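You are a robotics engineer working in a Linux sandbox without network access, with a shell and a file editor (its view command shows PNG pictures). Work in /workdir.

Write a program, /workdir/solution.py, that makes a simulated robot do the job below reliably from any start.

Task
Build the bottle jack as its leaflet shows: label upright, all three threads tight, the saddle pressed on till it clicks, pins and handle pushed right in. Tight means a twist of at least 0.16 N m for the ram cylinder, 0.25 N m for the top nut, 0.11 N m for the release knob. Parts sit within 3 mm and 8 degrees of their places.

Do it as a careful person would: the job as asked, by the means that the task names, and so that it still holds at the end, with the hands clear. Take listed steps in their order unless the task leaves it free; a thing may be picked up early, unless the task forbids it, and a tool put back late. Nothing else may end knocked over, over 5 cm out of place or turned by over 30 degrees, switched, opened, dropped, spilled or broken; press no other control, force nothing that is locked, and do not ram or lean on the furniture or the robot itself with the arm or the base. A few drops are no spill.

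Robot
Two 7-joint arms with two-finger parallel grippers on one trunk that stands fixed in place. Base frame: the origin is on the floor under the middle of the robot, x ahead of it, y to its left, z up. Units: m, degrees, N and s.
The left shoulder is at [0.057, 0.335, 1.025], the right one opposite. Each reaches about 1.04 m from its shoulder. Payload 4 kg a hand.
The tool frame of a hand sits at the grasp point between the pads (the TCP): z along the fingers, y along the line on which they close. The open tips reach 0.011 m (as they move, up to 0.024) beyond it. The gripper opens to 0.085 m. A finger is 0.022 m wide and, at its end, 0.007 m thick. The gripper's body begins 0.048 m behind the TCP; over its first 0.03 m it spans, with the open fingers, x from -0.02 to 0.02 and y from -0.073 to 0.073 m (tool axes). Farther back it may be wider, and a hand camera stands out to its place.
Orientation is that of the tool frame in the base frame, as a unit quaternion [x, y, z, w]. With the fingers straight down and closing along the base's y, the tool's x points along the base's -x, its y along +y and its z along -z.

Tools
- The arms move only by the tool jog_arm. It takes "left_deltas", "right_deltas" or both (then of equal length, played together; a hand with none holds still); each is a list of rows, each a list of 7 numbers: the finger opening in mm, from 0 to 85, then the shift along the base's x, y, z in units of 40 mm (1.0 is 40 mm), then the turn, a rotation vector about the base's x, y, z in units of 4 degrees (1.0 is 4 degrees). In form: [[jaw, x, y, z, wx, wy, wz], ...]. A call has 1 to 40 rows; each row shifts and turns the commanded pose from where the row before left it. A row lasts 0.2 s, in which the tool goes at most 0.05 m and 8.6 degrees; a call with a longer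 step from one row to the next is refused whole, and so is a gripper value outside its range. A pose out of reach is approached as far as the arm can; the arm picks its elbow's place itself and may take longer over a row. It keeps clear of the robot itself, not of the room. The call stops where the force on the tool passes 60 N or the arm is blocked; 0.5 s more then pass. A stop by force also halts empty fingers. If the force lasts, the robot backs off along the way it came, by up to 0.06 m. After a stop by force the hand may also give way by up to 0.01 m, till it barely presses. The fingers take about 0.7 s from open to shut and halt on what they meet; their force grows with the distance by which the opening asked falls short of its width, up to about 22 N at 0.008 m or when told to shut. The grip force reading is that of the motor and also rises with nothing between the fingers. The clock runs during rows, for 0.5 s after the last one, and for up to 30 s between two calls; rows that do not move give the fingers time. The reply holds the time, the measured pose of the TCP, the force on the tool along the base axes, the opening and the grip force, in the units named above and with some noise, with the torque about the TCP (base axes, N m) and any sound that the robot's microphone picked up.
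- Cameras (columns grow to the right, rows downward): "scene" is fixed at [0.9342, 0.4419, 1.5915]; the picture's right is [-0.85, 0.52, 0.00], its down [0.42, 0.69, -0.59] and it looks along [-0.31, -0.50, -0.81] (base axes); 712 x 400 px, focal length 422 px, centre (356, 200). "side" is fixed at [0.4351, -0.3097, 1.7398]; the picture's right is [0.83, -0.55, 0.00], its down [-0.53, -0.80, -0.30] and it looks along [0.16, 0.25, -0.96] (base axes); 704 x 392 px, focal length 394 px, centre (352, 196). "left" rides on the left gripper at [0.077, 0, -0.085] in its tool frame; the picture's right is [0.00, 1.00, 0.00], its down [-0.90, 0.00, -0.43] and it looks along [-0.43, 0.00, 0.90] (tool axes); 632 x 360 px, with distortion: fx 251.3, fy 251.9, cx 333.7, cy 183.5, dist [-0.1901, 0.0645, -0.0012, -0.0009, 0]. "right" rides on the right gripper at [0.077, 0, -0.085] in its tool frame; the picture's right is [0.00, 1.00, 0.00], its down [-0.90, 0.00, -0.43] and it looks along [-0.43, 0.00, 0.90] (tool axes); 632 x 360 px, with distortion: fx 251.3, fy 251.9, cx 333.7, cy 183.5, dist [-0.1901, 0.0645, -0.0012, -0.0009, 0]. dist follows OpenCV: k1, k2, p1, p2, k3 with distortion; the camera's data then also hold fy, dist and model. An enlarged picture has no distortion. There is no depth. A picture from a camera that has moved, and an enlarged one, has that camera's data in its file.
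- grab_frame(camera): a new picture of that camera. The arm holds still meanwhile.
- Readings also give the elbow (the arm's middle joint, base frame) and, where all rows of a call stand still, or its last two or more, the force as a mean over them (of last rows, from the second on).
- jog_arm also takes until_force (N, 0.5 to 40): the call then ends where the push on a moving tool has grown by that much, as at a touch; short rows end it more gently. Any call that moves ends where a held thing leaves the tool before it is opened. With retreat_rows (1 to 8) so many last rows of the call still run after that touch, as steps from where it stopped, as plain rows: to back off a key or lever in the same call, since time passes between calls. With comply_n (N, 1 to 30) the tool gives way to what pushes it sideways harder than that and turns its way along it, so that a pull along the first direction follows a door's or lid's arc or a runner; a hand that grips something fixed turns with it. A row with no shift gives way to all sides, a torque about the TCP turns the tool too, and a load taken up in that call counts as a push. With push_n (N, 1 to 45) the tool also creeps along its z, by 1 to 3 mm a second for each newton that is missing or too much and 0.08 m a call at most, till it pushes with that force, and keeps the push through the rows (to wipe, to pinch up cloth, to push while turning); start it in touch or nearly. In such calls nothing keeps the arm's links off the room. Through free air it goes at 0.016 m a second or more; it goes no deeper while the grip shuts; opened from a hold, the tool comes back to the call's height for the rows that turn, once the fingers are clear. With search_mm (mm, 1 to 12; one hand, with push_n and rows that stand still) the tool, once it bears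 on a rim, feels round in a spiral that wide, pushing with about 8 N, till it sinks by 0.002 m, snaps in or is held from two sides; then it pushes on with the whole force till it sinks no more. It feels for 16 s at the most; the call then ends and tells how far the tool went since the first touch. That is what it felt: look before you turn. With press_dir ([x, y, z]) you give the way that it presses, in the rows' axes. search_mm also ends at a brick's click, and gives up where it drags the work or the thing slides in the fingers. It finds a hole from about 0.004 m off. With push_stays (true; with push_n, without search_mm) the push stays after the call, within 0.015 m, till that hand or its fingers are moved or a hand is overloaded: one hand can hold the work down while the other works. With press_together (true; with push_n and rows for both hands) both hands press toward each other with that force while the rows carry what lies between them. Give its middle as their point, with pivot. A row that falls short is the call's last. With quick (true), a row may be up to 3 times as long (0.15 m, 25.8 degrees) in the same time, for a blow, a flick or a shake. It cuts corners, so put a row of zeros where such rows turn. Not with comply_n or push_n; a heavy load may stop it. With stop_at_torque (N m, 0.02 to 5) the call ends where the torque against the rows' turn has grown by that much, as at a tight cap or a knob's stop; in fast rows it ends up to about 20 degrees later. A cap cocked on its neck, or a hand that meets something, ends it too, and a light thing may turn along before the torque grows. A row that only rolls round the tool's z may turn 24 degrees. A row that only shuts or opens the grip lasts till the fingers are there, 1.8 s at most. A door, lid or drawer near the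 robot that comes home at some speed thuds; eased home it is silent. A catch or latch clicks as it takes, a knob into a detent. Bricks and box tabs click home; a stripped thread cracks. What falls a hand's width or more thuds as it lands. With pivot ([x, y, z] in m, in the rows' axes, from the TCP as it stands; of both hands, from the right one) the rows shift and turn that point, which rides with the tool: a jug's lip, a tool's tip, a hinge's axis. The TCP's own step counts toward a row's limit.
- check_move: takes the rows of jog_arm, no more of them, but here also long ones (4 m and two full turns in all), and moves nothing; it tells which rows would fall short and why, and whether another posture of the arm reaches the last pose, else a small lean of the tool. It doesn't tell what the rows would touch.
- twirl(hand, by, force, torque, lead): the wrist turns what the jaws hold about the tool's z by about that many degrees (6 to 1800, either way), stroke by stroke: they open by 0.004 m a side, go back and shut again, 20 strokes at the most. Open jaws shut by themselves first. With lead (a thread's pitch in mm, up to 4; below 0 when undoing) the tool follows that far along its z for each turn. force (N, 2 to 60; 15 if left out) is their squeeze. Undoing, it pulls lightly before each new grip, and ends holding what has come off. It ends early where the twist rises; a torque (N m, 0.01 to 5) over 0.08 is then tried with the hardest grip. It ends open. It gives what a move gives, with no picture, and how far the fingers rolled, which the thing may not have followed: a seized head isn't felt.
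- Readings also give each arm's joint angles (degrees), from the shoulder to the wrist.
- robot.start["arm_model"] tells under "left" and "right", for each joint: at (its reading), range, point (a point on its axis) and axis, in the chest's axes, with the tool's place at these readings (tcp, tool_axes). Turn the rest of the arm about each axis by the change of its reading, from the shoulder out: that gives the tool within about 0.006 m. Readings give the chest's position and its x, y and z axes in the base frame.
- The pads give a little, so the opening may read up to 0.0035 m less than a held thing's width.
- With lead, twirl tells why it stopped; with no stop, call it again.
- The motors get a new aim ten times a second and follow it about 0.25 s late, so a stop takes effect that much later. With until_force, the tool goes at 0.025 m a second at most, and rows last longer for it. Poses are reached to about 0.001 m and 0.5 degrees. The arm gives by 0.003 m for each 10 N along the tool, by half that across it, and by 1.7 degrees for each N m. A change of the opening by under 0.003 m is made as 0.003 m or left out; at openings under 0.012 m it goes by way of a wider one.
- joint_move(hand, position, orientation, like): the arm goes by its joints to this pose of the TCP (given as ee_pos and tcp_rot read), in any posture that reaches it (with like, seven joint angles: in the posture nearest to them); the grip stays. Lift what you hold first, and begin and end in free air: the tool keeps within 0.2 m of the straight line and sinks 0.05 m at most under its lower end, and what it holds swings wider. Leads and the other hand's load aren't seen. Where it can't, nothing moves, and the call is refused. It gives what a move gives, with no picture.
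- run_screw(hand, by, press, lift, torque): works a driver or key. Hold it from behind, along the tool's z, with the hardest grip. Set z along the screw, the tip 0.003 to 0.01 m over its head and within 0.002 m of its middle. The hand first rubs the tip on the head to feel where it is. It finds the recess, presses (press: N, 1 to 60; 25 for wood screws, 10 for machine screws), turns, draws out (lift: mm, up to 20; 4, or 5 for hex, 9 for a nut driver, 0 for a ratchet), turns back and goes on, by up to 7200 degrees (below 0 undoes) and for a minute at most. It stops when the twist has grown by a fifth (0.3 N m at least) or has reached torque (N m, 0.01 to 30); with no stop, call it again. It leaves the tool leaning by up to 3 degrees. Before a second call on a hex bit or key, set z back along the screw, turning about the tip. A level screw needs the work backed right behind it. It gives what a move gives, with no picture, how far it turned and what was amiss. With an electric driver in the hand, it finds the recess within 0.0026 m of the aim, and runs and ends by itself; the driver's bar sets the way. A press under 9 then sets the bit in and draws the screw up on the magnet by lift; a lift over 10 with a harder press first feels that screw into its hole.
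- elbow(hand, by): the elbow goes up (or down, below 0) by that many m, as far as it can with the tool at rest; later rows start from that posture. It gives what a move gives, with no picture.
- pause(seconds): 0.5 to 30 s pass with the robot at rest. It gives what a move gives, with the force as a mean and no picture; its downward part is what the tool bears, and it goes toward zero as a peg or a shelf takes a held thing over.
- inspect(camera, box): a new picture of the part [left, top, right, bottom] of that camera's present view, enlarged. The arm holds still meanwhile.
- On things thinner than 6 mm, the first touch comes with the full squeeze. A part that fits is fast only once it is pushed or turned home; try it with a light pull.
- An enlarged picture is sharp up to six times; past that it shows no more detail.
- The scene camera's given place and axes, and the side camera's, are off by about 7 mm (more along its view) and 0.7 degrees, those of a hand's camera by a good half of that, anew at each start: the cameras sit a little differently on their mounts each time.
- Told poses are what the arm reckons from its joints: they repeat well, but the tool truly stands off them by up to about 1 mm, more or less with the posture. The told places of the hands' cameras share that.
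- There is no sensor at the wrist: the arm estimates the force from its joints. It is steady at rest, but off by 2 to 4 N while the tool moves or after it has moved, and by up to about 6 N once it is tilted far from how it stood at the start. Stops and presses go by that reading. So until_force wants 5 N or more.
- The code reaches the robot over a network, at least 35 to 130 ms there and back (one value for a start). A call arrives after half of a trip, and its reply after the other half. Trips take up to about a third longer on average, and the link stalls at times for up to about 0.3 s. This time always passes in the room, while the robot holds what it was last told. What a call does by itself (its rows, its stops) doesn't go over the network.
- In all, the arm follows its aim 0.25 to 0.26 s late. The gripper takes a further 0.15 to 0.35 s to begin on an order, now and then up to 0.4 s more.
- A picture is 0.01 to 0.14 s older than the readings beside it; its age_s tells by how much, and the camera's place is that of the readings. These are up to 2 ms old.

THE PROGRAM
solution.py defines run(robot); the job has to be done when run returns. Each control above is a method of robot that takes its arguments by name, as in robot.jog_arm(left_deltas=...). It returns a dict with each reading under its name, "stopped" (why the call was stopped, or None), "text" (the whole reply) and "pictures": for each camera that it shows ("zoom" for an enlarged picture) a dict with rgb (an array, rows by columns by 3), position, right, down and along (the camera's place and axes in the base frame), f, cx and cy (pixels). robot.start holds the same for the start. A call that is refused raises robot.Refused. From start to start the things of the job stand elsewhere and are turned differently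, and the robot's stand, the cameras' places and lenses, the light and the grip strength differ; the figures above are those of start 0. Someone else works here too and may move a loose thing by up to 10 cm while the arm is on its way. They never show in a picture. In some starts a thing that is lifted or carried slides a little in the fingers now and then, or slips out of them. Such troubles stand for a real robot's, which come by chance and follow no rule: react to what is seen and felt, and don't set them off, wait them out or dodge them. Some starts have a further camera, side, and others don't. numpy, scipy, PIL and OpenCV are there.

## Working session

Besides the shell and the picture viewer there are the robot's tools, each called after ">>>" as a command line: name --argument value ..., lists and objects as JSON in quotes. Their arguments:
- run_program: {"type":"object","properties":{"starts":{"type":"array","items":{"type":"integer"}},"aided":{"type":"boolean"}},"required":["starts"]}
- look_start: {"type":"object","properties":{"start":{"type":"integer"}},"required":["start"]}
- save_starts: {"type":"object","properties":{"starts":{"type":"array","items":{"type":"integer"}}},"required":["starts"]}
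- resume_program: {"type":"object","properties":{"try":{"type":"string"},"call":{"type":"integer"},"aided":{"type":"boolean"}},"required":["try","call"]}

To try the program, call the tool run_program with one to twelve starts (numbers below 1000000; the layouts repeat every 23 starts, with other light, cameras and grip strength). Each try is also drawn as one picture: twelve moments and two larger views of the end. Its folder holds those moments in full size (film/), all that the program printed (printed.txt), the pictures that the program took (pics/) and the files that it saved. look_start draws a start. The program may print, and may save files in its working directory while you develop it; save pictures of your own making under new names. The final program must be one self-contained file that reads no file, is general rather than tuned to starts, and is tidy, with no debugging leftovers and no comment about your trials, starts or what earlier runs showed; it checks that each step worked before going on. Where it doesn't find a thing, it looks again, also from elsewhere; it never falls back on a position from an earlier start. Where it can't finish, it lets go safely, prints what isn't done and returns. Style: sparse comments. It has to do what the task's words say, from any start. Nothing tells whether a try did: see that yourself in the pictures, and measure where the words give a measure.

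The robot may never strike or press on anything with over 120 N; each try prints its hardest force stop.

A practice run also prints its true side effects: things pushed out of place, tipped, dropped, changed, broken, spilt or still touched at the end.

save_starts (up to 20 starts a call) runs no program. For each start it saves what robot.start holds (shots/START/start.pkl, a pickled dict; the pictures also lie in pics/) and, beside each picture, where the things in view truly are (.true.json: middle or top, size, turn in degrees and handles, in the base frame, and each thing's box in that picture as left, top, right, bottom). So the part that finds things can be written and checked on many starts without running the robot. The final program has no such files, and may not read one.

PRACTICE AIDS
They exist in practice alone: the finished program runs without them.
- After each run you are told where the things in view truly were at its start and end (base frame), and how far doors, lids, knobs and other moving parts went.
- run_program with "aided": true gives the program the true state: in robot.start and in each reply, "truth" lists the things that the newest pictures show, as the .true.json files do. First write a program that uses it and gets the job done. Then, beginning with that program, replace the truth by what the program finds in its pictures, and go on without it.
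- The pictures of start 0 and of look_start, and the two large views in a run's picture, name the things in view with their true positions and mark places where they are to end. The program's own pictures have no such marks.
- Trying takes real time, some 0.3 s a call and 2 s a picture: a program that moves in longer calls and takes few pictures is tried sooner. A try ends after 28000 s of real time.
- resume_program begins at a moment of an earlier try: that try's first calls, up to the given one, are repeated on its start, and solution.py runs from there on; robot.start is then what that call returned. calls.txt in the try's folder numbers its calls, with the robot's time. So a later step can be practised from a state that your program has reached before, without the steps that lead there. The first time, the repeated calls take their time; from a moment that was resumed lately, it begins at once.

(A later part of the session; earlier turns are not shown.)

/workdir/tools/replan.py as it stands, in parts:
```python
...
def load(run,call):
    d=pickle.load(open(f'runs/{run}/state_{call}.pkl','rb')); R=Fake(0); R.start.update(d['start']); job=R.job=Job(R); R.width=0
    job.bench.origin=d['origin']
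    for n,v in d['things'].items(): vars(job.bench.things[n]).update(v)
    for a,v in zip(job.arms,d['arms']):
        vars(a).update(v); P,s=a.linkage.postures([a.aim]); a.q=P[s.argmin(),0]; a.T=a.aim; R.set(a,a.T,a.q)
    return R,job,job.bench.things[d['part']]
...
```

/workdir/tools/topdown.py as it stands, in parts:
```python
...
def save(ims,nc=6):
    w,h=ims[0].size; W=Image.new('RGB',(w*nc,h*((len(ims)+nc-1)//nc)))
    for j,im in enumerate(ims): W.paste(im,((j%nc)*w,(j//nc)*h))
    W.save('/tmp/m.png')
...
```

```bash
cd /workdir && cut -c1-200 runs/076_start77/log.txt; cat src/[0-8]*.py > solution.py && cp solution.py final_076.py && rm -rf src_076 && cp -r src src_076 && awk 'length > 130 {print FILENAME": "FNR": "length}' solution.py; python -c "import solution" && diff final_074.py solution.py; grep -c "DEV\|pickle" solution.py
```

```text
 927     0 INSTALL plunger pin
 927     0  finish
 928     0   base s0.65/0.65x6 moved [-0.1  0.4  0.1] yaw -0.2 e[-0.6 -0.2 -0.1] y-90 t0
 929     0  height plunger pin 7.5 s0.2/0.62x4 e[ 0.1 -0.5  0.8] y-90 t27
 934  1906   base s0.69/0.69x1 moved [0.  0.1 0. ] yaw -0.2 e[-0.5 -0.2 -0.1] y-90 t0
 939  1917  press plunger pin 10 -0.9
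 940  1917   base s0.69/0.69x1 moved [ 0.1  0.1 -0. ] yaw -0.2 e[-0.4 -0.1 -0.1] y-90 t0
 941  1917  height plunger pin -0.3 s0.74/0.74x3 e[ 0.1 -0.4  1.2] y-89 t26
 941  1917 INSTALL handle
 941  1917 PLAN handle to goal right tilt 0/0 w15.6 cost 2.5 1s
 947  1928  spot handle s0.76/0.76x1 moved [-0.4  1.3  0. ] e[ 0.4  0.3 -0.2] y2 t4
 949  1932   squeeze [(0.0, 15.2, 39.5)] F [ 0.2 -1.1  1.9] off [-0.5  0.   0.1]
 963  1955   load handle True s0.74/0.74x1 slid [ 0.1 -0.  -0.1] [-0.  -0.2  0.1] e[ 0.1 -0.5 -0.6] y-90 t4
 964  1955   base s0.64/0.64x6 moved [ 0.6 -0.1  0.1] yaw -0.6 e[ 0.2 -0.2  0. ] y-90 t0
 965  1955   place s0.75/0.75x1 [ 0.7 -0.3 -0.1] [0.2 1.  0. ]
 966  1961   let go at [ 1.1 -0.3  0.8] F [ 1.1 -1.7 -1.7]
 968  1965  finish
 969  1965   base s0.69/0.69x1 moved [-0.9  0.1  0. ] yaw -0.1 e[-0.5 -0.3 -0. ] y-90 t0
 970  1965  height handle 2.3 s0.89/0.89x2 e[ 0.1 -0.9 -1.1] y-89 t5
 974  1970   base s0.0/0.0x22 moved [0. 0. 0.] yaw -0.1 e[-0.5 -0.3 -0. ] y-90 t0
 977  1977    jog_arm stopped in row 11 (right hand): touch; the commanded pose now lies on the row's line, as f [] [[0.9, -4.8, 1.1]]
 979  1980  press handle 10 0.5
 980  1980   base s0.0/0.0x22 moved [0. 0. 0.] yaw -0.1 e[-0.5 -0.3 -0. ] y-90 t0
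 981  1980  height handle 1.1 s0.85/0.85x3 e[-0.3  0.3 -0.8] y-90 t5
1038c1038
<                  opening, 0, Z * top * MM, 0) for tilt in tilts]
---
>                  opening, 0, Z * top * MM, max(tilt - 75, 0) / 4) for tilt in tilts]
1777c1777
< LEVEL_PUSH = Push((10, 10, 14), 0.8, tilts=(45, 60, 75))
---
> LEVEL_PUSH = Push((10, 10, 14), 0.8, tilts=(45, 60, 75, 83))
1835c1835
<         for needed in [LIKELY] * len(LOOKOUTS) + [FAINT] * 2:
---
>         for needed in np.repeat((LIKELY, FAINT), len(LOOKOUTS)):
0
```

>>> run_program --starts '[124,125,126,127,128,129,130,131,132,133,134,145]'

```text
start 124: the program ran to its end; ended at 1665 s after 780 calls; force stops 0; side effects: none; picture: runs/077_start124/film.png
truly, at the start (base frame, m): tank o-ring middle [0.568, 0.179, 0.769], turned -83.0 degrees; oil tank middle [0.8, -0.076, 0.79], turned -170.0 degrees; jack ram middle [0.655, 0.288, 0.82], turned -83.0 degrees; wiper ring middle [0.568, 0.275, 0.769], turned -83.0 degrees; pump plunger middle [0.692, -0.244, 0.786], turned -83.0 degrees; pump lever middle [0.51, -0.097, 0.753], turned -106.0 degrees; clevis pin middle [0.572, -0.263, 0.775], turned -83.0 degrees; clevis pin middle [0.578, -0.32, 0.775], turned -83.0 degrees; jack handle middle [0.67, -0.379, 0.778], turned 7.0 degrees; ram cylinder middle [0.532, 0.083, 0.756], turned 18.0 degrees; top nut middle [0.659, 0.196, 0.771], turned -83.0 degrees; jack saddle middle [0.78, -0.148, 0.75], turned 180.0 degrees; release knob middle [0.581, -0.045, 0.753], turned -81.0 degrees; jack base middle [0.689, -0.04, 0.788], turned -90.0 degrees; jack parts board middle [0.662, -0.314, 0.759], turned -83.0 degrees; jack parts board middle [0.654, 0.236, 0.755], turned -83.0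 degrees
truly, at the end (base frame, m): tank o-ring middle [0.666, -0.022, 0.761], turned 158.0 degrees; oil tank middle [0.666, -0.021, 0.813], turned -86.0 degrees; jack ram middle [0.666, -0.021, 0.83], turned 17.0 degrees; wiper ring middle [0.666, -0.021, 0.887], turned 162.0 degrees; pump plunger middle [0.67, -0.106, 0.796], turned -85.0 degrees; pump lever middle [0.671, -0.11, 0.826], turned -86.0 degrees; clevis pin middle [0.669, -0.076, 0.826], turned -87.0 degrees; clevis pin middle [0.671, -0.106, 0.824], turned -86.0 degrees; jack handle middle [0.678, -0.216, 0.818], turned -86.0 degrees; ram cylinder middle [0.666, -0.022, 0.815], turned 151.0 degrees; top nut middle [0.666, -0.022, 0.876], turned -161.0 degrees; jack saddle middle [0.666, -0.021, 0.905], turned 153.0 degrees; release knob middle [0.626, -0.068, 0.771], turned 106.0 degrees
truly, parts that move: seal kit box left front ear turns from 90 (shut) to 0 (open) degrees: -0 at the start, -0 to -0 on the way, -0 at the end; seal kit box right front ear turns from 90 (shut) to 0 (open) degrees: -0 at the start, -0 to -0 on the way, -0 at the end; seal kit box wall top turns from 90 (shut) to 0 (open) degrees: -0 at the start, -0 to -0 on the way, -0 at the end; seal kit box inner wall turns from 90 (shut) to 0 (open) degrees: -0 at the start, -0 to -0 on the way, -0 at the end; seal kit box left side turns from 90 (shut) to 0 (open) degrees: 0 at the start, 0 to 0 on the way, 0 at the end; seal kit box front wall turns from 90 (shut) to 0 (open) degrees: -0 at the start, -0 to -0 on the way, -0 at the end
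ram cylinder: the ram cylinder is not where it was seen

start 125: the program ran to its end; ended at 1609 s after 708 calls; force stops 0; side effects: none; picture: runs/077_start125/film.png
truly, at the start (base frame, m): tank o-ring middle [0.627, 0.148, 0.769], turned -90.0 degrees; oil tank middle [0.807, 0.235, 0.808], turned -90.0 degrees; jack ram middle [0.727, 0.245, 0.82], turned -90.0 degrees; wiper ring middle [0.64, 0.243, 0.769], turned -90.0 degrees; pump plunger middle [0.701, -0.24, 0.786], turned -93.0 degrees; pump lever middle [0.54, -0.082, 0.753], turned -113.0 degrees; clevis pin middle [0.58, -0.238, 0.775], turned -93.0 degrees; clevis pin middle [0.577, -0.296, 0.775], turned -93.0 degrees; jack handle middle [0.657, -0.369, 0.778], turned -3.0 degrees; ram cylinder middle [0.694, 0.336, 0.755], turned 48.0 degrees; top nut middle [0.478, 0.051, 0.753], turned -165.0 degrees; jack saddle middle [0.837, -0.126, 0.75], turned -139.0 degrees; release knob middle [0.849, -0.217, 0.753], turned -115.0 degrees; o-ring carton middle [0.559, 0.426, 0.75], turned -4.0 degrees; jack parts board middle [0.719, 0.193, 0.755], turned -90.0 degrees; paste tin middle [0.659, 0.426, 0.749], turned -90.0 degrees
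truly, at the end (base frame, m): tank o-ring middle [0.667, -0.017, 0.761], turned 160.0 degrees; oil tank middle [0.667, -0.018, 0.813], turned -88.0 degrees; jack ram middle [0.667, -0.018, 0.83], turned -116.0 degrees; wiper ring middle [0.667, -0.018, 0.887], turned -178.0 degrees; pump plunger middle [0.672, -0.102, 0.796], turned -85.0 degrees; pump lever middle [0.673, -0.106, 0.826], turned -85.0 degrees; clevis pin middle [0.67, -0.072, 0.826], turned -86.0 degrees; clevis pin middle [0.673, -0.102, 0.824], turned -85.0 degrees; jack handle middle [0.681, -0.211, 0.819], turned -85.0 degrees; ram cylinder middle [0.667, -0.018, 0.815], turned 78.0 degrees; top nut middle [0.667, -0.018, 0.876], turned 138.0 degrees; jack saddle middle [0.667, -0.018, 0.905], turned -47.0 degrees; release knob middle [0.627, -0.064, 0.771], turned -136.0 degrees
truly, parts that move: seal kit box left front ear turns from 90 (shut) to 0 (open) degrees: -0 at the start, -0 to -0 on the way, -0 at the end; seal kit box inner wall turns from 90 (shut) to 0 (open) degrees: -0 at the start, -0 to -0 on the way, -0 at the end

start 126: the program ran to its end; ended at 1400 s after 639 calls; force stops 0; side effects: none; picture: runs/077_start126/film.png
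truly, at the start (base frame, m): tank o-ring middle [0.487, 0.054, 0.769], turned -93.0 degrees; oil tank middle [0.657, 0.282, 0.79], turned -170.0 degrees; jack ram middle [0.592, 0.146, 0.82], turned -93.0 degrees; wiper ring middle [0.505, 0.148, 0.769], turned -93.0 degrees; pump plunger middle [0.611, -0.296, 0.786], turned -85.0 degrees; pump lever middle [0.553, -0.336, 0.771], turned -85.0 degrees; clevis pin middle [0.491, -0.311, 0.775], turned -85.0 degrees; clevis pin middle [0.496, -0.369, 0.775], turned -85.0 degrees; jack handle middle [0.586, -0.429, 0.778], turned 5.0 degrees; ram cylinder middle [0.762, -0.132, 0.756], turned 113.0 degrees; top nut middle [0.478, -0.072, 0.753], turned -84.0 degrees; jack saddle middle [0.671, -0.29, 0.758], turned -85.0 degrees; release knob middle [0.438, -0.184, 0.753], turned 152.0 degrees; jack parts board middle [0.582, 0.094, 0.755], turned -93.0 degrees; jack parts board middle [0.58, -0.365, 0.759], turned -85.0 degrees; jack base middle [0.639, -0.09, 0.788], turned -90.0 degrees
truly, at the end (base frame, m): tank o-ring middle [0.649, -0.056, 0.761], turned -68.0 degrees; oil tank middle [0.649, -0.057, 0.813], turned -90.0 degrees; jack ram middle [0.649, -0.056, 0.83], turned -170.0 degrees; wiper ring middle [0.649, -0.056, 0.887], turned 151.0 degrees; pump plunger middle [0.649, -0.141, 0.796], turned -88.0 degrees; pump lever middle [0.65, -0.145, 0.826], turned -89.0 degrees; clevis pin middle [0.649, -0.11, 0.826], turned -89.0 degrees; clevis pin middle [0.65, -0.14, 0.824], turned -88.0 degrees; jack handle middle [0.653, -0.25, 0.819], turned -89.0 degrees; ram cylinder middle [0.649, -0.056, 0.815], turned 165.0 degrees; top nut middle [0.649, -0.056, 0.876], turned 71.0 degrees; jack saddle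 middle [0.649, -0.056, 0.905], turned -31.0 degrees; release knob middle [0.606, -0.1, 0.771], turned -119.0 degrees; seal kit box left front ear middle [0.487, 0.537, 0.741], turned to -0.0 degrees (shut 90.0, open 0.0); o-ring carton middle [0.509, 0.376, 0.75], turned -4.0 degrees
truly, parts that move: seal kit box left front ear turns from 90 (shut) to 0 (open) degrees: -0 at the start, -0 to -0 on the way, -0 at the end; seal kit box right front ear turns from 90 (shut) to 0 (open) degrees: -0 at the start, -0 to -0 on the way, -0 at the end; seal kit box left side turns from 90 (shut) to 0 (open) degrees: 0 at the start, 0 to 0 on the way, 0 at the end; seal kit box front wall turns from 90 (shut) to 0 (open) degrees: -0 at the start, -0 to -0 on the way, -0 at the end; seal kit box inner wall turns from 90 (shut) to 0 (open) degrees: -0 at the start, -0 to -0 on the way, -0 at the end; seal kit box wall top turns from 90 (shut) to 0 (open) degrees: -0 at the start, -0 to -0 on the way, -0 at the end

start 127: the program ran to its end; ended at 1477 s after 688 calls; force stops 0; side effects: none; picture: runs/077_start127/film.png
truly, at the start (base frame, m): tank o-ring middle [0.592, 0.126, 0.769], turned -93.0 degrees; oil tank middle [0.739, 0.338, 0.79], turned 142.0 degrees; jack ram middle [0.697, 0.218, 0.82], turned -93.0 degrees; wiper ring middle [0.609, 0.22, 0.769], turned -93.0 degrees; pump plunger middle [0.729, -0.221, 0.786], turned -84.0 degrees; pump lever middle [0.559, -0.043, 0.753], turned 136.0 degrees; clevis pin middle [0.609, -0.237, 0.775], turned -84.0 degrees; clevis pin middle [0.615, -0.295, 0.775], turned -84.0 degrees; jack handle middle [0.705, -0.354, 0.778], turned 6.0 degrees; ram cylinder middle [0.776,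 0.114, 0.805], turned -93.0 degrees; top nut middle [0.81, -0.008, 0.753], turned 68.0 degrees; jack saddle middle [0.852, -0.148, 0.75], turned -2.0 degrees; release knob middle [0.581, -0.117, 0.753], turned 13.0 degrees; o-ring carton middle [0.559, 0.426, 0.75], turned -4.0 degrees; jack parts board middle [0.698, -0.29, 0.759], turned -84.0 degrees; jack parts board middle [0.686, 0.167, 0.755], turned -93.0 degrees
truly, at the end (base frame, m): tank o-ring middle [0.675, -0.032, 0.761], turned 148.0 degrees; oil tank middle [0.675, -0.033, 0.813], turned -87.0 degrees; jack ram middle [0.675, -0.033, 0.83], turned -11.0 degrees; wiper ring middle [0.674, -0.033, 0.887], turned -162.0 degrees; pump plunger middle [0.68, -0.117, 0.796], turned -85.0 degrees; pump lever middle [0.681, -0.121, 0.826], turned -86.0 degrees; clevis pin middle [0.679, -0.087, 0.826], turned -86.0 degrees; clevis pin middle [0.681, -0.117, 0.824], turned -86.0 degrees; jack handle middle [0.689, -0.226, 0.818], turned -86.0 degrees; ram cylinder middle [0.675, -0.033, 0.815], turned -112.0 degrees; top nut middle [0.675, -0.033, 0.876], turned 13.0 degrees; jack saddle middle [0.675, -0.033, 0.905], turned 89.0 degrees; release knob middle [0.635, -0.079, 0.771], turned 170.0 degrees
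truly, parts that move: seal kit box left front ear turns from 90 (shut) to 0 (open) degrees: -0 at the start, -0 to -0 on the way, -0 at the end; seal kit box inner wall turns from 90 (shut) to 0 (open) degrees: -0 at the start, -0 to -0 on the way, -0 at the end

start 128: the program ran to its end; ended at 1322 s after 622 calls; force stops 0; side effects: none; picture: runs/077_start128/film.png
truly, at the start (base frame, m): tank o-ring middle [0.48, 0.11, 0.769], turned -96.0 degrees; oil tank middle [0.708, -0.022, 0.79], turned -56.0 degrees; jack ram middle [0.59, 0.195, 0.82], turned -96.0 degrees; wiper ring middle [0.503, 0.203, 0.769], turned -96.0 degrees; pump plunger middle [0.595, -0.306, 0.786], turned -101.0 degrees; pump lever middle [0.378, -0.069, 0.753], turned -80.0 degrees; clevis pin middle [0.475, -0.286, 0.775], turned -101.0 degrees; clevis pin middle [0.463, -0.343, 0.775], turned -101.0 degrees; jack handle middle [0.531, -0.426, 0.778], turned -12.0 degrees; ram cylinder middle [0.717, -0.137, 0.756], turned -93.0 degrees; top nut middle [0.572, 0.105, 0.771], turned -96.0 degrees; jack saddle middle [0.653, -0.318, 0.758], turned -101.0 degrees; release knob middle [0.591, -0.21, 0.753], turned 169.0 degrees; jack parts board middle [0.577, 0.144, 0.755], turned -96.0 degrees; jack parts board middle [0.544, -0.363, 0.759], turned -101.0 degrees; o-ring carton middle [0.459, 0.376, 0.75], turned -4.0 degrees
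truly, at the end (base frame, m): tank o-ring middle [0.602, -0.057, 0.761], turned 167.0 degrees; oil tank middle [0.601, -0.057, 0.813], turned -90.0 degrees; jack ram middle [0.602, -0.058, 0.83], turned 12.0 degrees; wiper ring middle [0.602, -0.058, 0.887], turned -154.0 degrees; pump plunger middle [0.596, -0.141, 0.796], turned -92.0 degrees; pump lever middle [0.596, -0.145, 0.826], turned -92.0 degrees; clevis pin middle [0.598, -0.111, 0.826], turned -92.0 degrees; clevis pin middle [0.597, -0.141, 0.824], turned -92.0 degrees; jack handle middle [0.592, -0.252, 0.818], turned -92.0 degrees; ram cylinder middle [0.601, -0.057, 0.815], turned 161.0 degrees; top nut middle [0.601, -0.057, 0.876], turned 68.0 degrees; jack saddle middle [0.602, -0.058, 0.905], turned 87.0 degrees; release knob middle [0.556, -0.098, 0.771], turned -178.0 degrees; seal kit box left front ear middle [0.437, 0.537, 0.741], turned to -0.0 degrees (shut 90.0, open 0.0); o-ring carton middle [0.459, 0.376, 0.75], turned -4.0 degrees; seal kit box left side middle [0.437, 0.644, 0.741], turned to 0.0 degrees (shut 90.0, open 0.0)
truly, parts that move: seal kit box left front ear turns from 90 (shut) to 0 (open) degrees: -0 at the start, -0 to -0 on the way, -0 at the end; seal kit box left side turns from 90 (shut) to 0 (open) degrees: 0 at the start, 0 to 0 on the way, 0 at the end; seal kit box inner wall turns from 90 (shut) to 0 (open) degrees: -0 at the start, -0 to -0 on the way, -0 at the end

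start 129: the program ran to its end; ended at 1548 s after 712 calls; force stops 0; side effects: none; picture: runs/077_start129/film.png
truly, at the start (base frame, m): tank o-ring middle [0.53, 0.159, 0.769], turned -90.0 degrees; oil tank middle [0.697, 0.04, 0.79], turned -44.0 degrees; jack ram middle [0.63, 0.255, 0.82], turned -90.0 degrees; wiper ring middle [0.542, 0.254, 0.769], turned -90.0 degrees; pump plunger middle [0.575, -0.228, 0.786], turned -92.0 degrees; pump lever middle [0.395, 0.041, 0.753], turned 146.0 degrees; clevis pin middle [0.453, -0.227, 0.775], turned -92.0 degrees; clevis pin middle [0.451, -0.285, 0.775], turned -92.0 degrees; jack handle middle [0.532, -0.357, 0.778], turned -2.0 degrees; ram cylinder middle [0.706, -0.113, 0.756], turned -48.0 degrees; top nut middle [0.47, -0.123, 0.753], turned -128.0 degrees; jack saddle middle [0.635, -0.23, 0.758], turned -92.0 degrees; release knob middle [0.62, -0.142, 0.753], turned 12.0 degrees; jack parts board middle [0.534, -0.292, 0.759], turned -92.0 degrees; jack parts board middle [0.622, 0.203, 0.755], turned -90.0 degrees; o-ring carton middle [0.459, 0.426, 0.75], turned -4.0 degrees
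truly, at the end (base frame, m): tank o-ring middle [0.599, -0.006, 0.761], turned 144.0 degrees; oil tank middle [0.599, -0.006, 0.813], turned -92.0 degrees; jack ram middle [0.599, -0.006, 0.83], turned -106.0 degrees; wiper ring middle [0.599, -0.006, 0.887], turned 62.0 degrees; pump plunger middle [0.599, -0.09, 0.796], turned -90.0 degrees; pump lever middle [0.6, -0.095, 0.826], turned -89.0 degrees; clevis pin middle [0.6, -0.06, 0.826], turned -90.0 degrees; clevis pin middle [0.6, -0.09, 0.824], turned -89.0 degrees; jack handle middle [0.601, -0.2, 0.819], turned -89.0 degrees; ram cylinder middle [0.599, -0.006, 0.815], turned 120.0 degrees; top nut middle [0.599, -0.006, 0.876], turned 144.0 degrees; jack saddle middle [0.599, -0.006, 0.905], turned 45.0 degrees; release knob middle [0.556, -0.05, 0.771], turned -106.0 degrees; o-ring carton middle [0.459, 0.426, 0.75], turned -4.0 degrees; seal kit box left front ear middle [0.437, 0.587, 0.741], turned to -0.0 degrees (shut 90.0, open 0.0); jack parts board middle [0.534, -0.292, 0.759], turned -92.0 degrees
truly, parts that move: seal kit box left front ear turns from 90 (shut) to 0 (open) degrees: -0 at the start, -0 to -0 on the way, -0 at the end; seal kit box front wall turns from 90 (shut) to 0 (open) degrees: -0 at the start, -0 to -0 on the way, -0 at the end; seal kit box left side turns from 90 (shut) to 0 (open) degrees: 0 at the start, 0 to 0 on the way, 0 at the end; seal kit box right front ear turns from 90 (shut) to 0 (open) degrees: -0 at the start, -0 to -0 on the way, -0 at the end; seal kit box inner wall turns from 90 (shut) to 0 (open) degrees: -0 at the start, -0 to -0 on the way, -0 at the end

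start 130: the program ran to its end; ended at 1440 s after 684 calls; force stops 0; side effects: none; picture: runs/077_start130/film.png
truly, at the start (base frame, m): tank o-ring middle [0.433, 0.105, 0.769], turned -110.0 degrees; oil tank middle [0.632, 0.126, 0.808], turned -110.0 degrees; jack ram middle [0.56, 0.162, 0.82], turned -110.0 degrees; wiper ring middle [0.476, 0.19, 0.769], turned -110.0 degrees; pump plunger middle [0.568, -0.295, 0.786], turned -84.0 degrees; pump lever middle [0.413, -0.138, 0.753], turned -103.0 degrees; clevis pin middle [0.448, -0.311, 0.775], turned -84.0 degrees; clevis pin middle [0.453, -0.369, 0.775], turned -84.0 degrees; jack handle middle [0.543, -0.429, 0.778], turned 6.0 degrees; ram cylinder middle [0.477, -0.17, 0.756], turned -79.0 degrees; top nut middle [0.725, -0.148, 0.753], turned -79.0 degrees; jack saddle middle [0.628, -0.289, 0.758], turned -84.0 degrees; release knob middle [0.719, -0.255, 0.753], turned 142.0 degrees; jack parts board middle [0.534, 0.116, 0.755], turned -110.0 degrees; jack parts board middle [0.537, -0.365, 0.759], turned -84.0 degrees; paste tin middle [0.559, 0.326, 0.749], turned -90.0 degrees
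truly, at the end (base frame, m): tank o-ring middle [0.599, -0.106, 0.761], turned 98.0 degrees; oil tank middle [0.598, -0.107, 0.813], turned -91.0 degrees; jack ram middle [0.599, -0.106, 0.83], turned -45.0 degrees; wiper ring middle [0.599, -0.106, 0.887], turned 134.0 degrees; pump plunger middle [0.599, -0.19, 0.796], turned -89.0 degrees; pump lever middle [0.6, -0.195, 0.826], turned -89.0 degrees; clevis pin middle [0.6, -0.16, 0.826], turned -89.0 degrees; clevis pin middle [0.6, -0.19, 0.824], turned -89.0 degrees; jack handle middle [0.602, -0.301, 0.818], turned -89.0 degrees; ram cylinder middle [0.599, -0.106, 0.815], turned 160.0 degrees; top nut middle [0.599, -0.106, 0.876], turned 79.0 degrees; jack saddle middle [0.599, -0.106, 0.905], turned -30.0 degrees; release knob middle [0.556, -0.15, 0.771], turned -173.0 degrees; seal kit box left front ear middle [0.437, 0.487, 0.741], turned to -0.0 degrees (shut 90.0, open 0.0); seal kit box left side middle [0.437, 0.594, 0.741], turned to 0.0 degrees (shut 90.0, open 0.0); o-ring carton middle [0.459, 0.326, 0.75], turned -4.0 degrees
truly, parts that move: seal kit box left front ear turns from 90 (shut) to 0 (open) degrees: -0 at the start, -0 to -0 on the way, -0 at the end; seal kit box left side turns from 90 (shut) to 0 (open) degrees: 0 at the start, 0 to 0 on the way, 0 at the end; seal kit box right front ear turns from 90 (shut) to 0 (open) degrees: -0 at the start, -0 to -0 on the way, -0 at the end; seal kit box inner wall turns from 90 (shut) to 0 (open) degrees: -0 at the start, -0 to -0 on the way, -0 at the end; seal kit box back wall turns from 90 (shut) to 0 (open) degrees: -0 at the start, -0 to -0 on the way, -0 at the end

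start 131: the program ran to its end; ended at 1364 s after 651 calls; force stops 0; side effects: none; picture: runs/077_start131/film.png
truly, at the start (base frame, m): tank o-ring middle [0.582, 0.121, 0.769], turned -95.0 degrees; oil tank middle [0.695, 0.33, 0.79], turned -152.0 degrees; jack ram middle [0.689, 0.21, 0.82], turned -95.0 degrees; wiper ring middle [0.601, 0.215, 0.769], turned -95.0 degrees; pump plunger middle [0.68, -0.214, 0.786], turned -84.0 degrees; pump lever middle [0.622, -0.254, 0.771], turned -84.0 degrees; clevis pin middle [0.559, -0.231, 0.775], turned -84.0 degrees; clevis pin middle [0.566, -0.288, 0.775], turned -84.0 degrees; jack handle middle [0.656, -0.348, 0.778], turned 6.0 degrees; ram cylinder middle [0.575, -0.028, 0.756], turned 120.0 degrees; top nut middle [0.674, 0.119, 0.771], turned -95.0 degrees; jack saddle middle [0.781, -0.098, 0.75], turned 13.0 degrees; release knob middle [0.833, -0.172, 0.753], turned 51.0 degrees; jack parts board middle [0.677, 0.158, 0.755], turned -95.0 degrees; jack parts board middle [0.649, -0.283, 0.759], turned -84.0 degrees; o-ring carton middle [0.559, 0.426, 0.75], turned -4.0 degrees
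truly, at the end (base frame, m): tank o-ring middle [0.677, -0.038, 0.761], turned 147.0 degrees; oil tank middle [0.677, -0.038, 0.813], turned -86.0 degrees; jack ram middle [0.677, -0.037, 0.83], turned -110.0 degrees; wiper ring middle [0.678, -0.037, 0.887], turned -177.0 degrees; pump plunger middle [0.683, -0.122, 0.796], turned -86.0 degrees; pump lever middle [0.683, -0.126, 0.826], turned -86.0 degrees; clevis pin middle [0.681, -0.092, 0.826], turned -86.0 degrees; clevis pin middle [0.683, -0.122, 0.824], turned -86.0 degrees; jack handle middle [0.691, -0.231, 0.82], turned -86.0 degrees; ram cylinder middle [0.677, -0.038, 0.815], turned 168.0 degrees; top nut middle [0.677, -0.038, 0.876], turned 133.0 degrees; jack saddle middle [0.677, -0.037, 0.905], turned 46.0 degrees; release knob middle [0.637, -0.084, 0.771], turned -18.0 degrees
truly, parts that move: seal kit box left front ear turns from 90 (shut) to 0 (open) degrees: -0 at the start, -0 to -0 on the way, -0 at the end; seal kit box inner wall turns from 90 (shut) to 0 (open) degrees: -0 at the start, -0 to -0 on the way, -0 at the end; seal kit box left side turns from 90 (shut) to 0 (open) degrees: 0 at the start, 0 to 0 on the way, 0 at the end; seal kit box front wall turns from 90 (shut) to 0 (open) degrees: -0 at the start, -0 to -0 on the way, -0 at the end

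start 132: the program ran to its end; ended at 1594 s after 750 calls; force stops 0; side effects: none; picture: runs/077_start132/film.png
truly, at the start (base frame, m): tank o-ring middle [0.55, 0.137, 0.769], turned -100.0 degrees; oil tank middle [0.64, 0.332, 0.79], turned -92.0 degrees; jack ram middle [0.665, 0.215, 0.82], turned -100.0 degrees; wiper ring middle [0.578, 0.229, 0.769], turned -100.0 degrees; pump plunger middle [0.586, -0.219, 0.786], turned -79.0 degrees; pump lever middle [0.531, -0.265, 0.771], turned -79.0 degrees; clevis pin middle [0.467, -0.246, 0.775], turned -79.0 degrees; clevis pin middle [0.478, -0.303, 0.775], turned -79.0 degrees; jack handle middle [0.573, -0.355, 0.778], turned 11.0 degrees; ram cylinder middle [0.736, -0.035, 0.756], turned -91.0 degrees; top nut middle [0.548, 0.334, 0.753], turned -85.0 degrees; jack saddle middle [0.645, -0.208, 0.758], turned -79.0 degrees; release knob middle [0.506, -0.002, 0.753], turned -163.0 degrees; jack parts board middle [0.561, -0.291, 0.759], turned -79.0 degrees; jack base middle [0.639, -0.04, 0.788], turned -90.0 degrees; jack parts board middle [0.648, 0.165, 0.755], turned -100.0 degrees
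truly, at the end (base frame, m): tank o-ring middle [0.649, -0.006, 0.761], turned 129.0 degrees; oil tank middle [0.649, -0.006, 0.813], turned -92.0 degrees; jack ram middle [0.649, -0.006, 0.83], turned -30.0 degrees; wiper ring middle [0.649, -0.006, 0.887], turned 120.0 degrees; pump plunger middle [0.649, -0.09, 0.796], turned -88.0 degrees; pump lever middle [0.649, -0.095, 0.826], turned -88.0 degrees; clevis pin middle [0.649, -0.06, 0.826], turned 91.0 degrees; clevis pin middle [0.649, -0.09, 0.824], turned -88.0 degrees; jack handle middle [0.653, -0.2, 0.82], turned -88.0 degrees; ram cylinder middle [0.648, -0.006, 0.815], turned -161.0 degrees; top nut middle [0.648, -0.006, 0.876], turned 70.0 degrees; jack saddle middle [0.649, -0.006, 0.905], turned 16.0 degrees; release knob middle [0.606, -0.05, 0.771], turned -99.0 degrees; o-ring carton middle [0.509, 0.426, 0.75], turned -4.0 degrees; seal kit box left front ear middle [0.487, 0.587, 0.741], turned to -0.0 degrees (shut 90.0, open 0.0)
truly, parts that move: seal kit box left front ear turns from 90 (shut) to 0 (open) degrees: -0 at the start, -0 to -0 on the way, -0 at the end; seal kit box inner wall turns from 90 (shut) to 0 (open) degrees: -0 at the start, -0 to -0 on the way, -0 at the end
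ram cylinder: the ram cylinder is no longer in the fingers
post pin: the post pin is no longer in the fingers

start 133: the program ran to its end; ended at 1753 s after 873 calls; force stops 0; side effects: none; picture: runs/077_start133/film.png
truly, at the start (base frame, m): tank o-ring middle [0.566, 0.043, 0.769], turned -86.0 degrees; oil tank middle [0.552, 0.285, 0.79], turned 4.0 degrees; jack ram middle [0.659, 0.146, 0.82], turned -86.0 degrees; wiper ring middle [0.571, 0.138, 0.769], turned -86.0 degrees; pump plunger middle [0.663, -0.245, 0.786], turned -101.0 degrees; pump lever middle [0.75, -0.101, 0.753], turned -75.0 degrees; clevis pin middle [0.543, -0.225, 0.775], turned -101.0 degrees; clevis pin middle [0.532, -0.282, 0.775], turned -101.0 degrees; jack handle middle [0.6, -0.365, 0.778], turned -11.0 degrees; ram cylinder middle [0.712, 0.235, 0.756], turned -7.0 degrees; top nut middle [0.657, 0.054, 0.771], turned -86.0 degrees; jack saddle middle [0.722, -0.256, 0.758], turned -101.0 degrees; release knob middle [0.79, -0.333, 0.753], turned 72.0 degrees; o-ring carton middle [0.509, 0.376, 0.75], turned -4.0 degrees; jack parts board middle [0.613, -0.302, 0.759], turned -101.0 degrees; jack base middle [0.639, -0.09, 0.788], turned -90.0 degrees
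truly, at the end (base frame, m): tank o-ring middle [0.65, -0.056, 0.761], turned -68.0 degrees; oil tank middle [0.65, -0.056, 0.813], turned -90.0 degrees; jack ram middle [0.65, -0.056, 0.83], turned -107.0 degrees; wiper ring middle [0.65, -0.056, 0.887], turned 178.0 degrees; pump plunger middle [0.649, -0.14, 0.796], turned -89.0 degrees; pump lever middle [0.649, -0.144, 0.826], turned -90.0 degrees; clevis pin middle [0.649, -0.11, 0.826], turned -90.0 degrees; clevis pin middle [0.649, -0.14, 0.824], turned -90.0 degrees; jack handle middle [0.65, -0.25, 0.819], turned -90.0 degrees; ram cylinder middle [0.649, -0.056, 0.815], turned 91.0 degrees; top nut middle [0.649, -0.056, 0.876], turned 132.0 degrees; jack saddle middle [0.65, -0.056, 0.905], turned -76.0 degrees; release knob middle [0.606, -0.099, 0.771], turned 118.0 degrees; seal kit box left front ear middle [0.487, 0.537, 0.741], turned to -0.0 degrees (shut 90.0, open 0.0); o-ring carton middle [0.509, 0.376, 0.75], turned -4.0 degrees
truly, parts that move: seal kit box left front ear turns from 90 (shut) to 0 (open) degrees: -0 at the start, -0 to -0 on the way, -0 at the end; seal kit box left side turns from 90 (shut) to 0 (open) degrees: 0 at the start, 0 to 0 on the way, 0 at the end; seal kit box front wall turns from 90 (shut) to 0 (open) degrees: -0 at the start, -0 to -0 on the way, -0 at the end; seal kit box right front ear turns from 90 (shut) to 0 (open) degrees: -0 at the start, -0 to -0 on the way, -0 at the end; seal kit box inner wall turns from 90 (shut) to 0 (open) degrees: -0 at the start, -0 to -0 on the way, -0 at the end
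ram cylinder: the ram cylinder is no longer in the fingers
ram cylinder: the ram cylinder is no longer in the fingers

start 134: the program ran to its end; ended at 1447 s after 677 calls; force stops 0; side effects: none; picture: runs/077_start134/film.png
truly, at the start (base frame, m): tank o-ring middle [0.502, 0.16, 0.769], turned -85.0 degrees; oil tank middle [0.688, -0.046, 0.79], turned 0.0 degrees; jack ram middle [0.594, 0.265, 0.82], turned -85.0 degrees; wiper ring middle [0.506, 0.256, 0.769], turned -85.0 degrees; pump plunger middle [0.635, -0.22, 0.786], turned -119.0 degrees; pump lever middle [0.489, -0.049, 0.753], turned -76.0 degrees; clevis pin middle [0.526, -0.165, 0.775], turned -119.0 degrees; clevis pin middle [0.498, -0.215, 0.775], turned -119.0 degrees; jack handle middle [0.539, -0.316, 0.778], turned -29.0 degrees; ram cylinder middle [0.388, 0.134, 0.756], turned -73.0 degrees; top nut middle [0.506, 0.388, 0.753], turned -39.0 degrees; jack saddle middle [0.687, -0.248, 0.758], turned -119.0 degrees; release knob middle [0.717, 0.073, 0.753], turned -33.0 degrees; o-ring carton middle [0.459, 0.476, 0.75], turned -4.0 degrees; paste tin middle [0.559, 0.476, 0.749], turned -90.0 degrees; jack parts board middle [0.59, 0.213, 0.755], turned -85.0 degrees
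truly, at the end (base frame, m): tank o-ring middle [0.6, 0.044, 0.761], turned 157.0 degrees; oil tank middle [0.599, 0.044, 0.813], turned -88.0 degrees; jack ram middle [0.599, 0.043, 0.83], turned -45.0 degrees; wiper ring middle [0.599, 0.043, 0.887], turned -105.0 degrees; pump plunger middle [0.599, -0.04, 0.796], turned -88.0 degrees; pump lever middle [0.6, -0.045, 0.826], turned -89.0 degrees; clevis pin middle [0.599, -0.01, 0.826], turned -89.0 degrees; clevis pin middle [0.6, -0.04, 0.824], turned -89.0 degrees; jack handle middle [0.602, -0.15, 0.819], turned -89.0 degrees; ram cylinder middle [0.599, 0.044, 0.815], turned -89.0 degrees; top nut middle [0.599, 0.044, 0.876], turned -99.0 degrees; jack saddle middle [0.599, 0.043, 0.905], turned -45.0 degrees; release knob middle [0.556, 0.0, 0.771], turned -49.0 degrees; o-ring carton middle [0.459, 0.476, 0.75], turned -4.0 degrees; seal kit box left front ear middle [0.437, 0.637, 0.741], turned to -0.0 degrees (shut 90.0, open 0.0)
truly, parts that move: seal kit box left front ear turns from 90 (shut) to 0 (open) degrees: -0 at the start, -0 to -0 on the way, -0 at the end; seal kit box inner wall turns from 90 (shut) to 0 (open) degrees: -0 at the start, -0 to -0 on the way, -0 at the end

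start 145: the program ran to its end; ended at 1471 s after 698 calls; force stops 0; side effects: none; picture: runs/077_start145/film.png
truly, at the start (base frame, m): tank o-ring middle [0.592, 0.184, 0.769], turned -118.0 degrees; oil tank middle [0.791, 0.175, 0.808], turned -118.0 degrees; jack ram middle [0.726, 0.222, 0.82], turned -118.0 degrees; wiper ring middle [0.647, 0.262, 0.769], turned -118.0 degrees; pump plunger middle [0.717, -0.27, 0.786], turned -81.0 degrees; pump lever middle [0.662, -0.314, 0.771], turned -81.0 degrees; clevis pin middle [0.598, -0.293, 0.775], turned -81.0 degrees; clevis pin middle [0.607, -0.351, 0.775], turned -81.0 degrees; jack handle middle [0.701, -0.405, 0.778], turned 9.0 degrees; ram cylinder middle [0.581, -0.12, 0.756], turned -129.0 degrees; top nut middle [0.581, -0.042, 0.753], turned -103.0 degrees; jack saddle middle [0.777, -0.261, 0.758], turned -81.0 degrees; release knob middle [0.787, -0.322, 0.76], turned -81.0 degrees; jack parts board middle [0.694, 0.18, 0.755], turned -118.0 degrees; jack base middle [0.689, -0.09, 0.788], turned -90.0 degrees; o-ring carton middle [0.559, 0.376, 0.75], turned -4.0 degrees
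truly, at the end (base frame, m): tank o-ring middle [0.699, -0.083, 0.761], turned 115.0 degrees; oil tank middle [0.699, -0.083, 0.813], turned -93.0 degrees; jack ram middle [0.699, -0.083, 0.83], turned -104.0 degrees; wiper ring middle [0.699, -0.083, 0.887], turned -149.0 degrees; pump plunger middle [0.7, -0.167, 0.796], turned -87.0 degrees; pump lever middle [0.701, -0.171, 0.826], turned -88.0 degrees; clevis pin middle [0.7, -0.137, 0.826], turned -88.0 degrees; clevis pin middle [0.701, -0.167, 0.824], turned -87.0 degrees; jack handle middle [0.705, -0.277, 0.819], turned -88.0 degrees; ram cylinder middle [0.699, -0.083, 0.815], turned -180.0 degrees; top nut middle [0.699, -0.083, 0.876], turned -165.0 degrees; jack saddle middle [0.699, -0.083, 0.905], turned -75.0 degrees; release knob middle [0.656, -0.128, 0.771], turned -24.0 degrees
truly, parts that move: seal kit box left front ear turns from 90 (shut) to 0 (open) degrees: -0 at the start, -0 to -0 on the way, -0 at the end; seal kit box inner wall turns from 90 (shut) to 0 (open) degrees: -0 at the start, -0 to -0 on the way, -0 at the end
```

```bash
cd /workdir && cmp solution.py runs/077_start145/solution.py && echo identical && python - <<'E'
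from PIL import Image, ImageDraw
import glob, os, json, numpy as np
runs=sorted(glob.glob('runs/077_start*'))
W,H=316,180
S=Image.new('RGB',(W*6,H*4))
for k,r in enumerate(runs):
    fs=sorted(glob.glob(r+'/pics/*_zoom.png'),key=lambda f:int(os.path.basename(f).split('_')[0]))
    def yellow(f):
        a=np.asarray(Image.open(f).convert('RGB').resize((158,90))).astype(float); R,G,B=a.transpose(2,0,1)
        return ((G>0.62*R)&(B<0.36*G)&(R>90)).mean(), ((G<0.5*R)&(R>70)).mean()
    cams=[json.load(open(f[:-4]+'.json')) for f in fs]
    def cam(c): return c.get('camera',c) if isinstance(c.get('camera',0),dict) else c
    side=[f for f,c in zip(fs,cams) if -0.75<cam(c)['along'][2]<-0.5 and cam(c)['along'][0]>0.55 and abs(cam(c)['right'][2])<0.15 and cam(c)['position'][2]<1.12]
    side=[f for f in side if yellow(f)[0]>0.02 and yellow(f)[1]>0.04]
    pin=max(fs[-26:-9],key=lambda f:yellow(f)[0]*(yellow(f)[1]>0.12))
    for j,f in enumerate([side[-1] if side else None,pin]):
        if f is None: continue
        c=cam(json.load(open(f[:-4]+'.json'))); im=Image.open(f).convert('RGB').resize((W,H))
        if j==0 and c['down'][2]>0: im=im.rotate(180)
        ImageDraw.Draw(im).text((4,4),r[-3:]+' '+os.path.basename(f)[:-9],fill=(0,255,255)); S.paste(im,((k%3*2+j)*W,k//3*H))
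S.save('/tmp/m.png')
E
```

```text
identical
```

View /tmp/m.png

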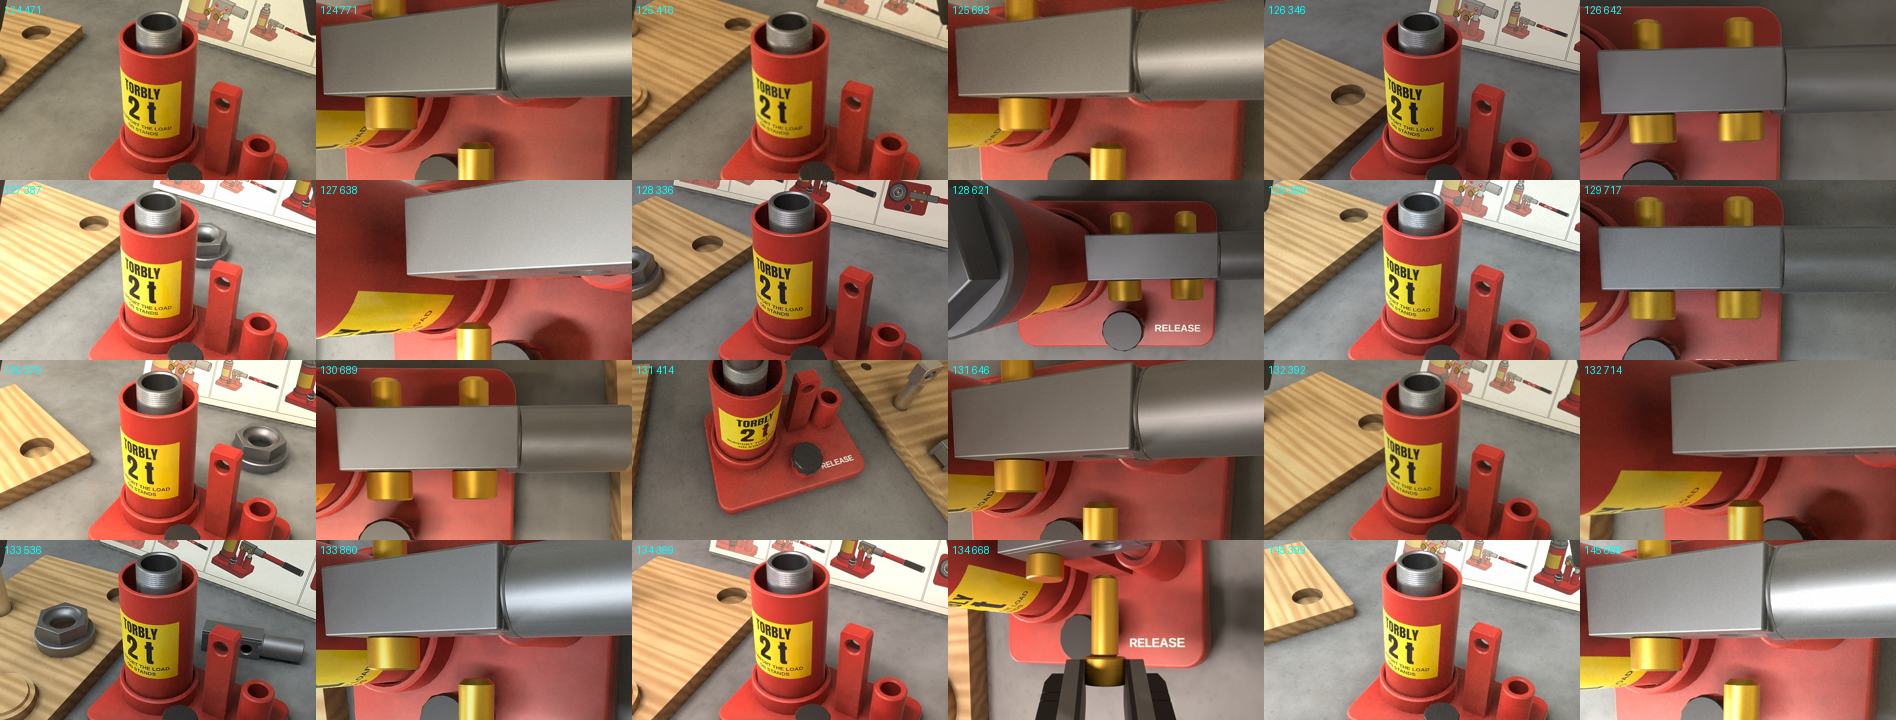

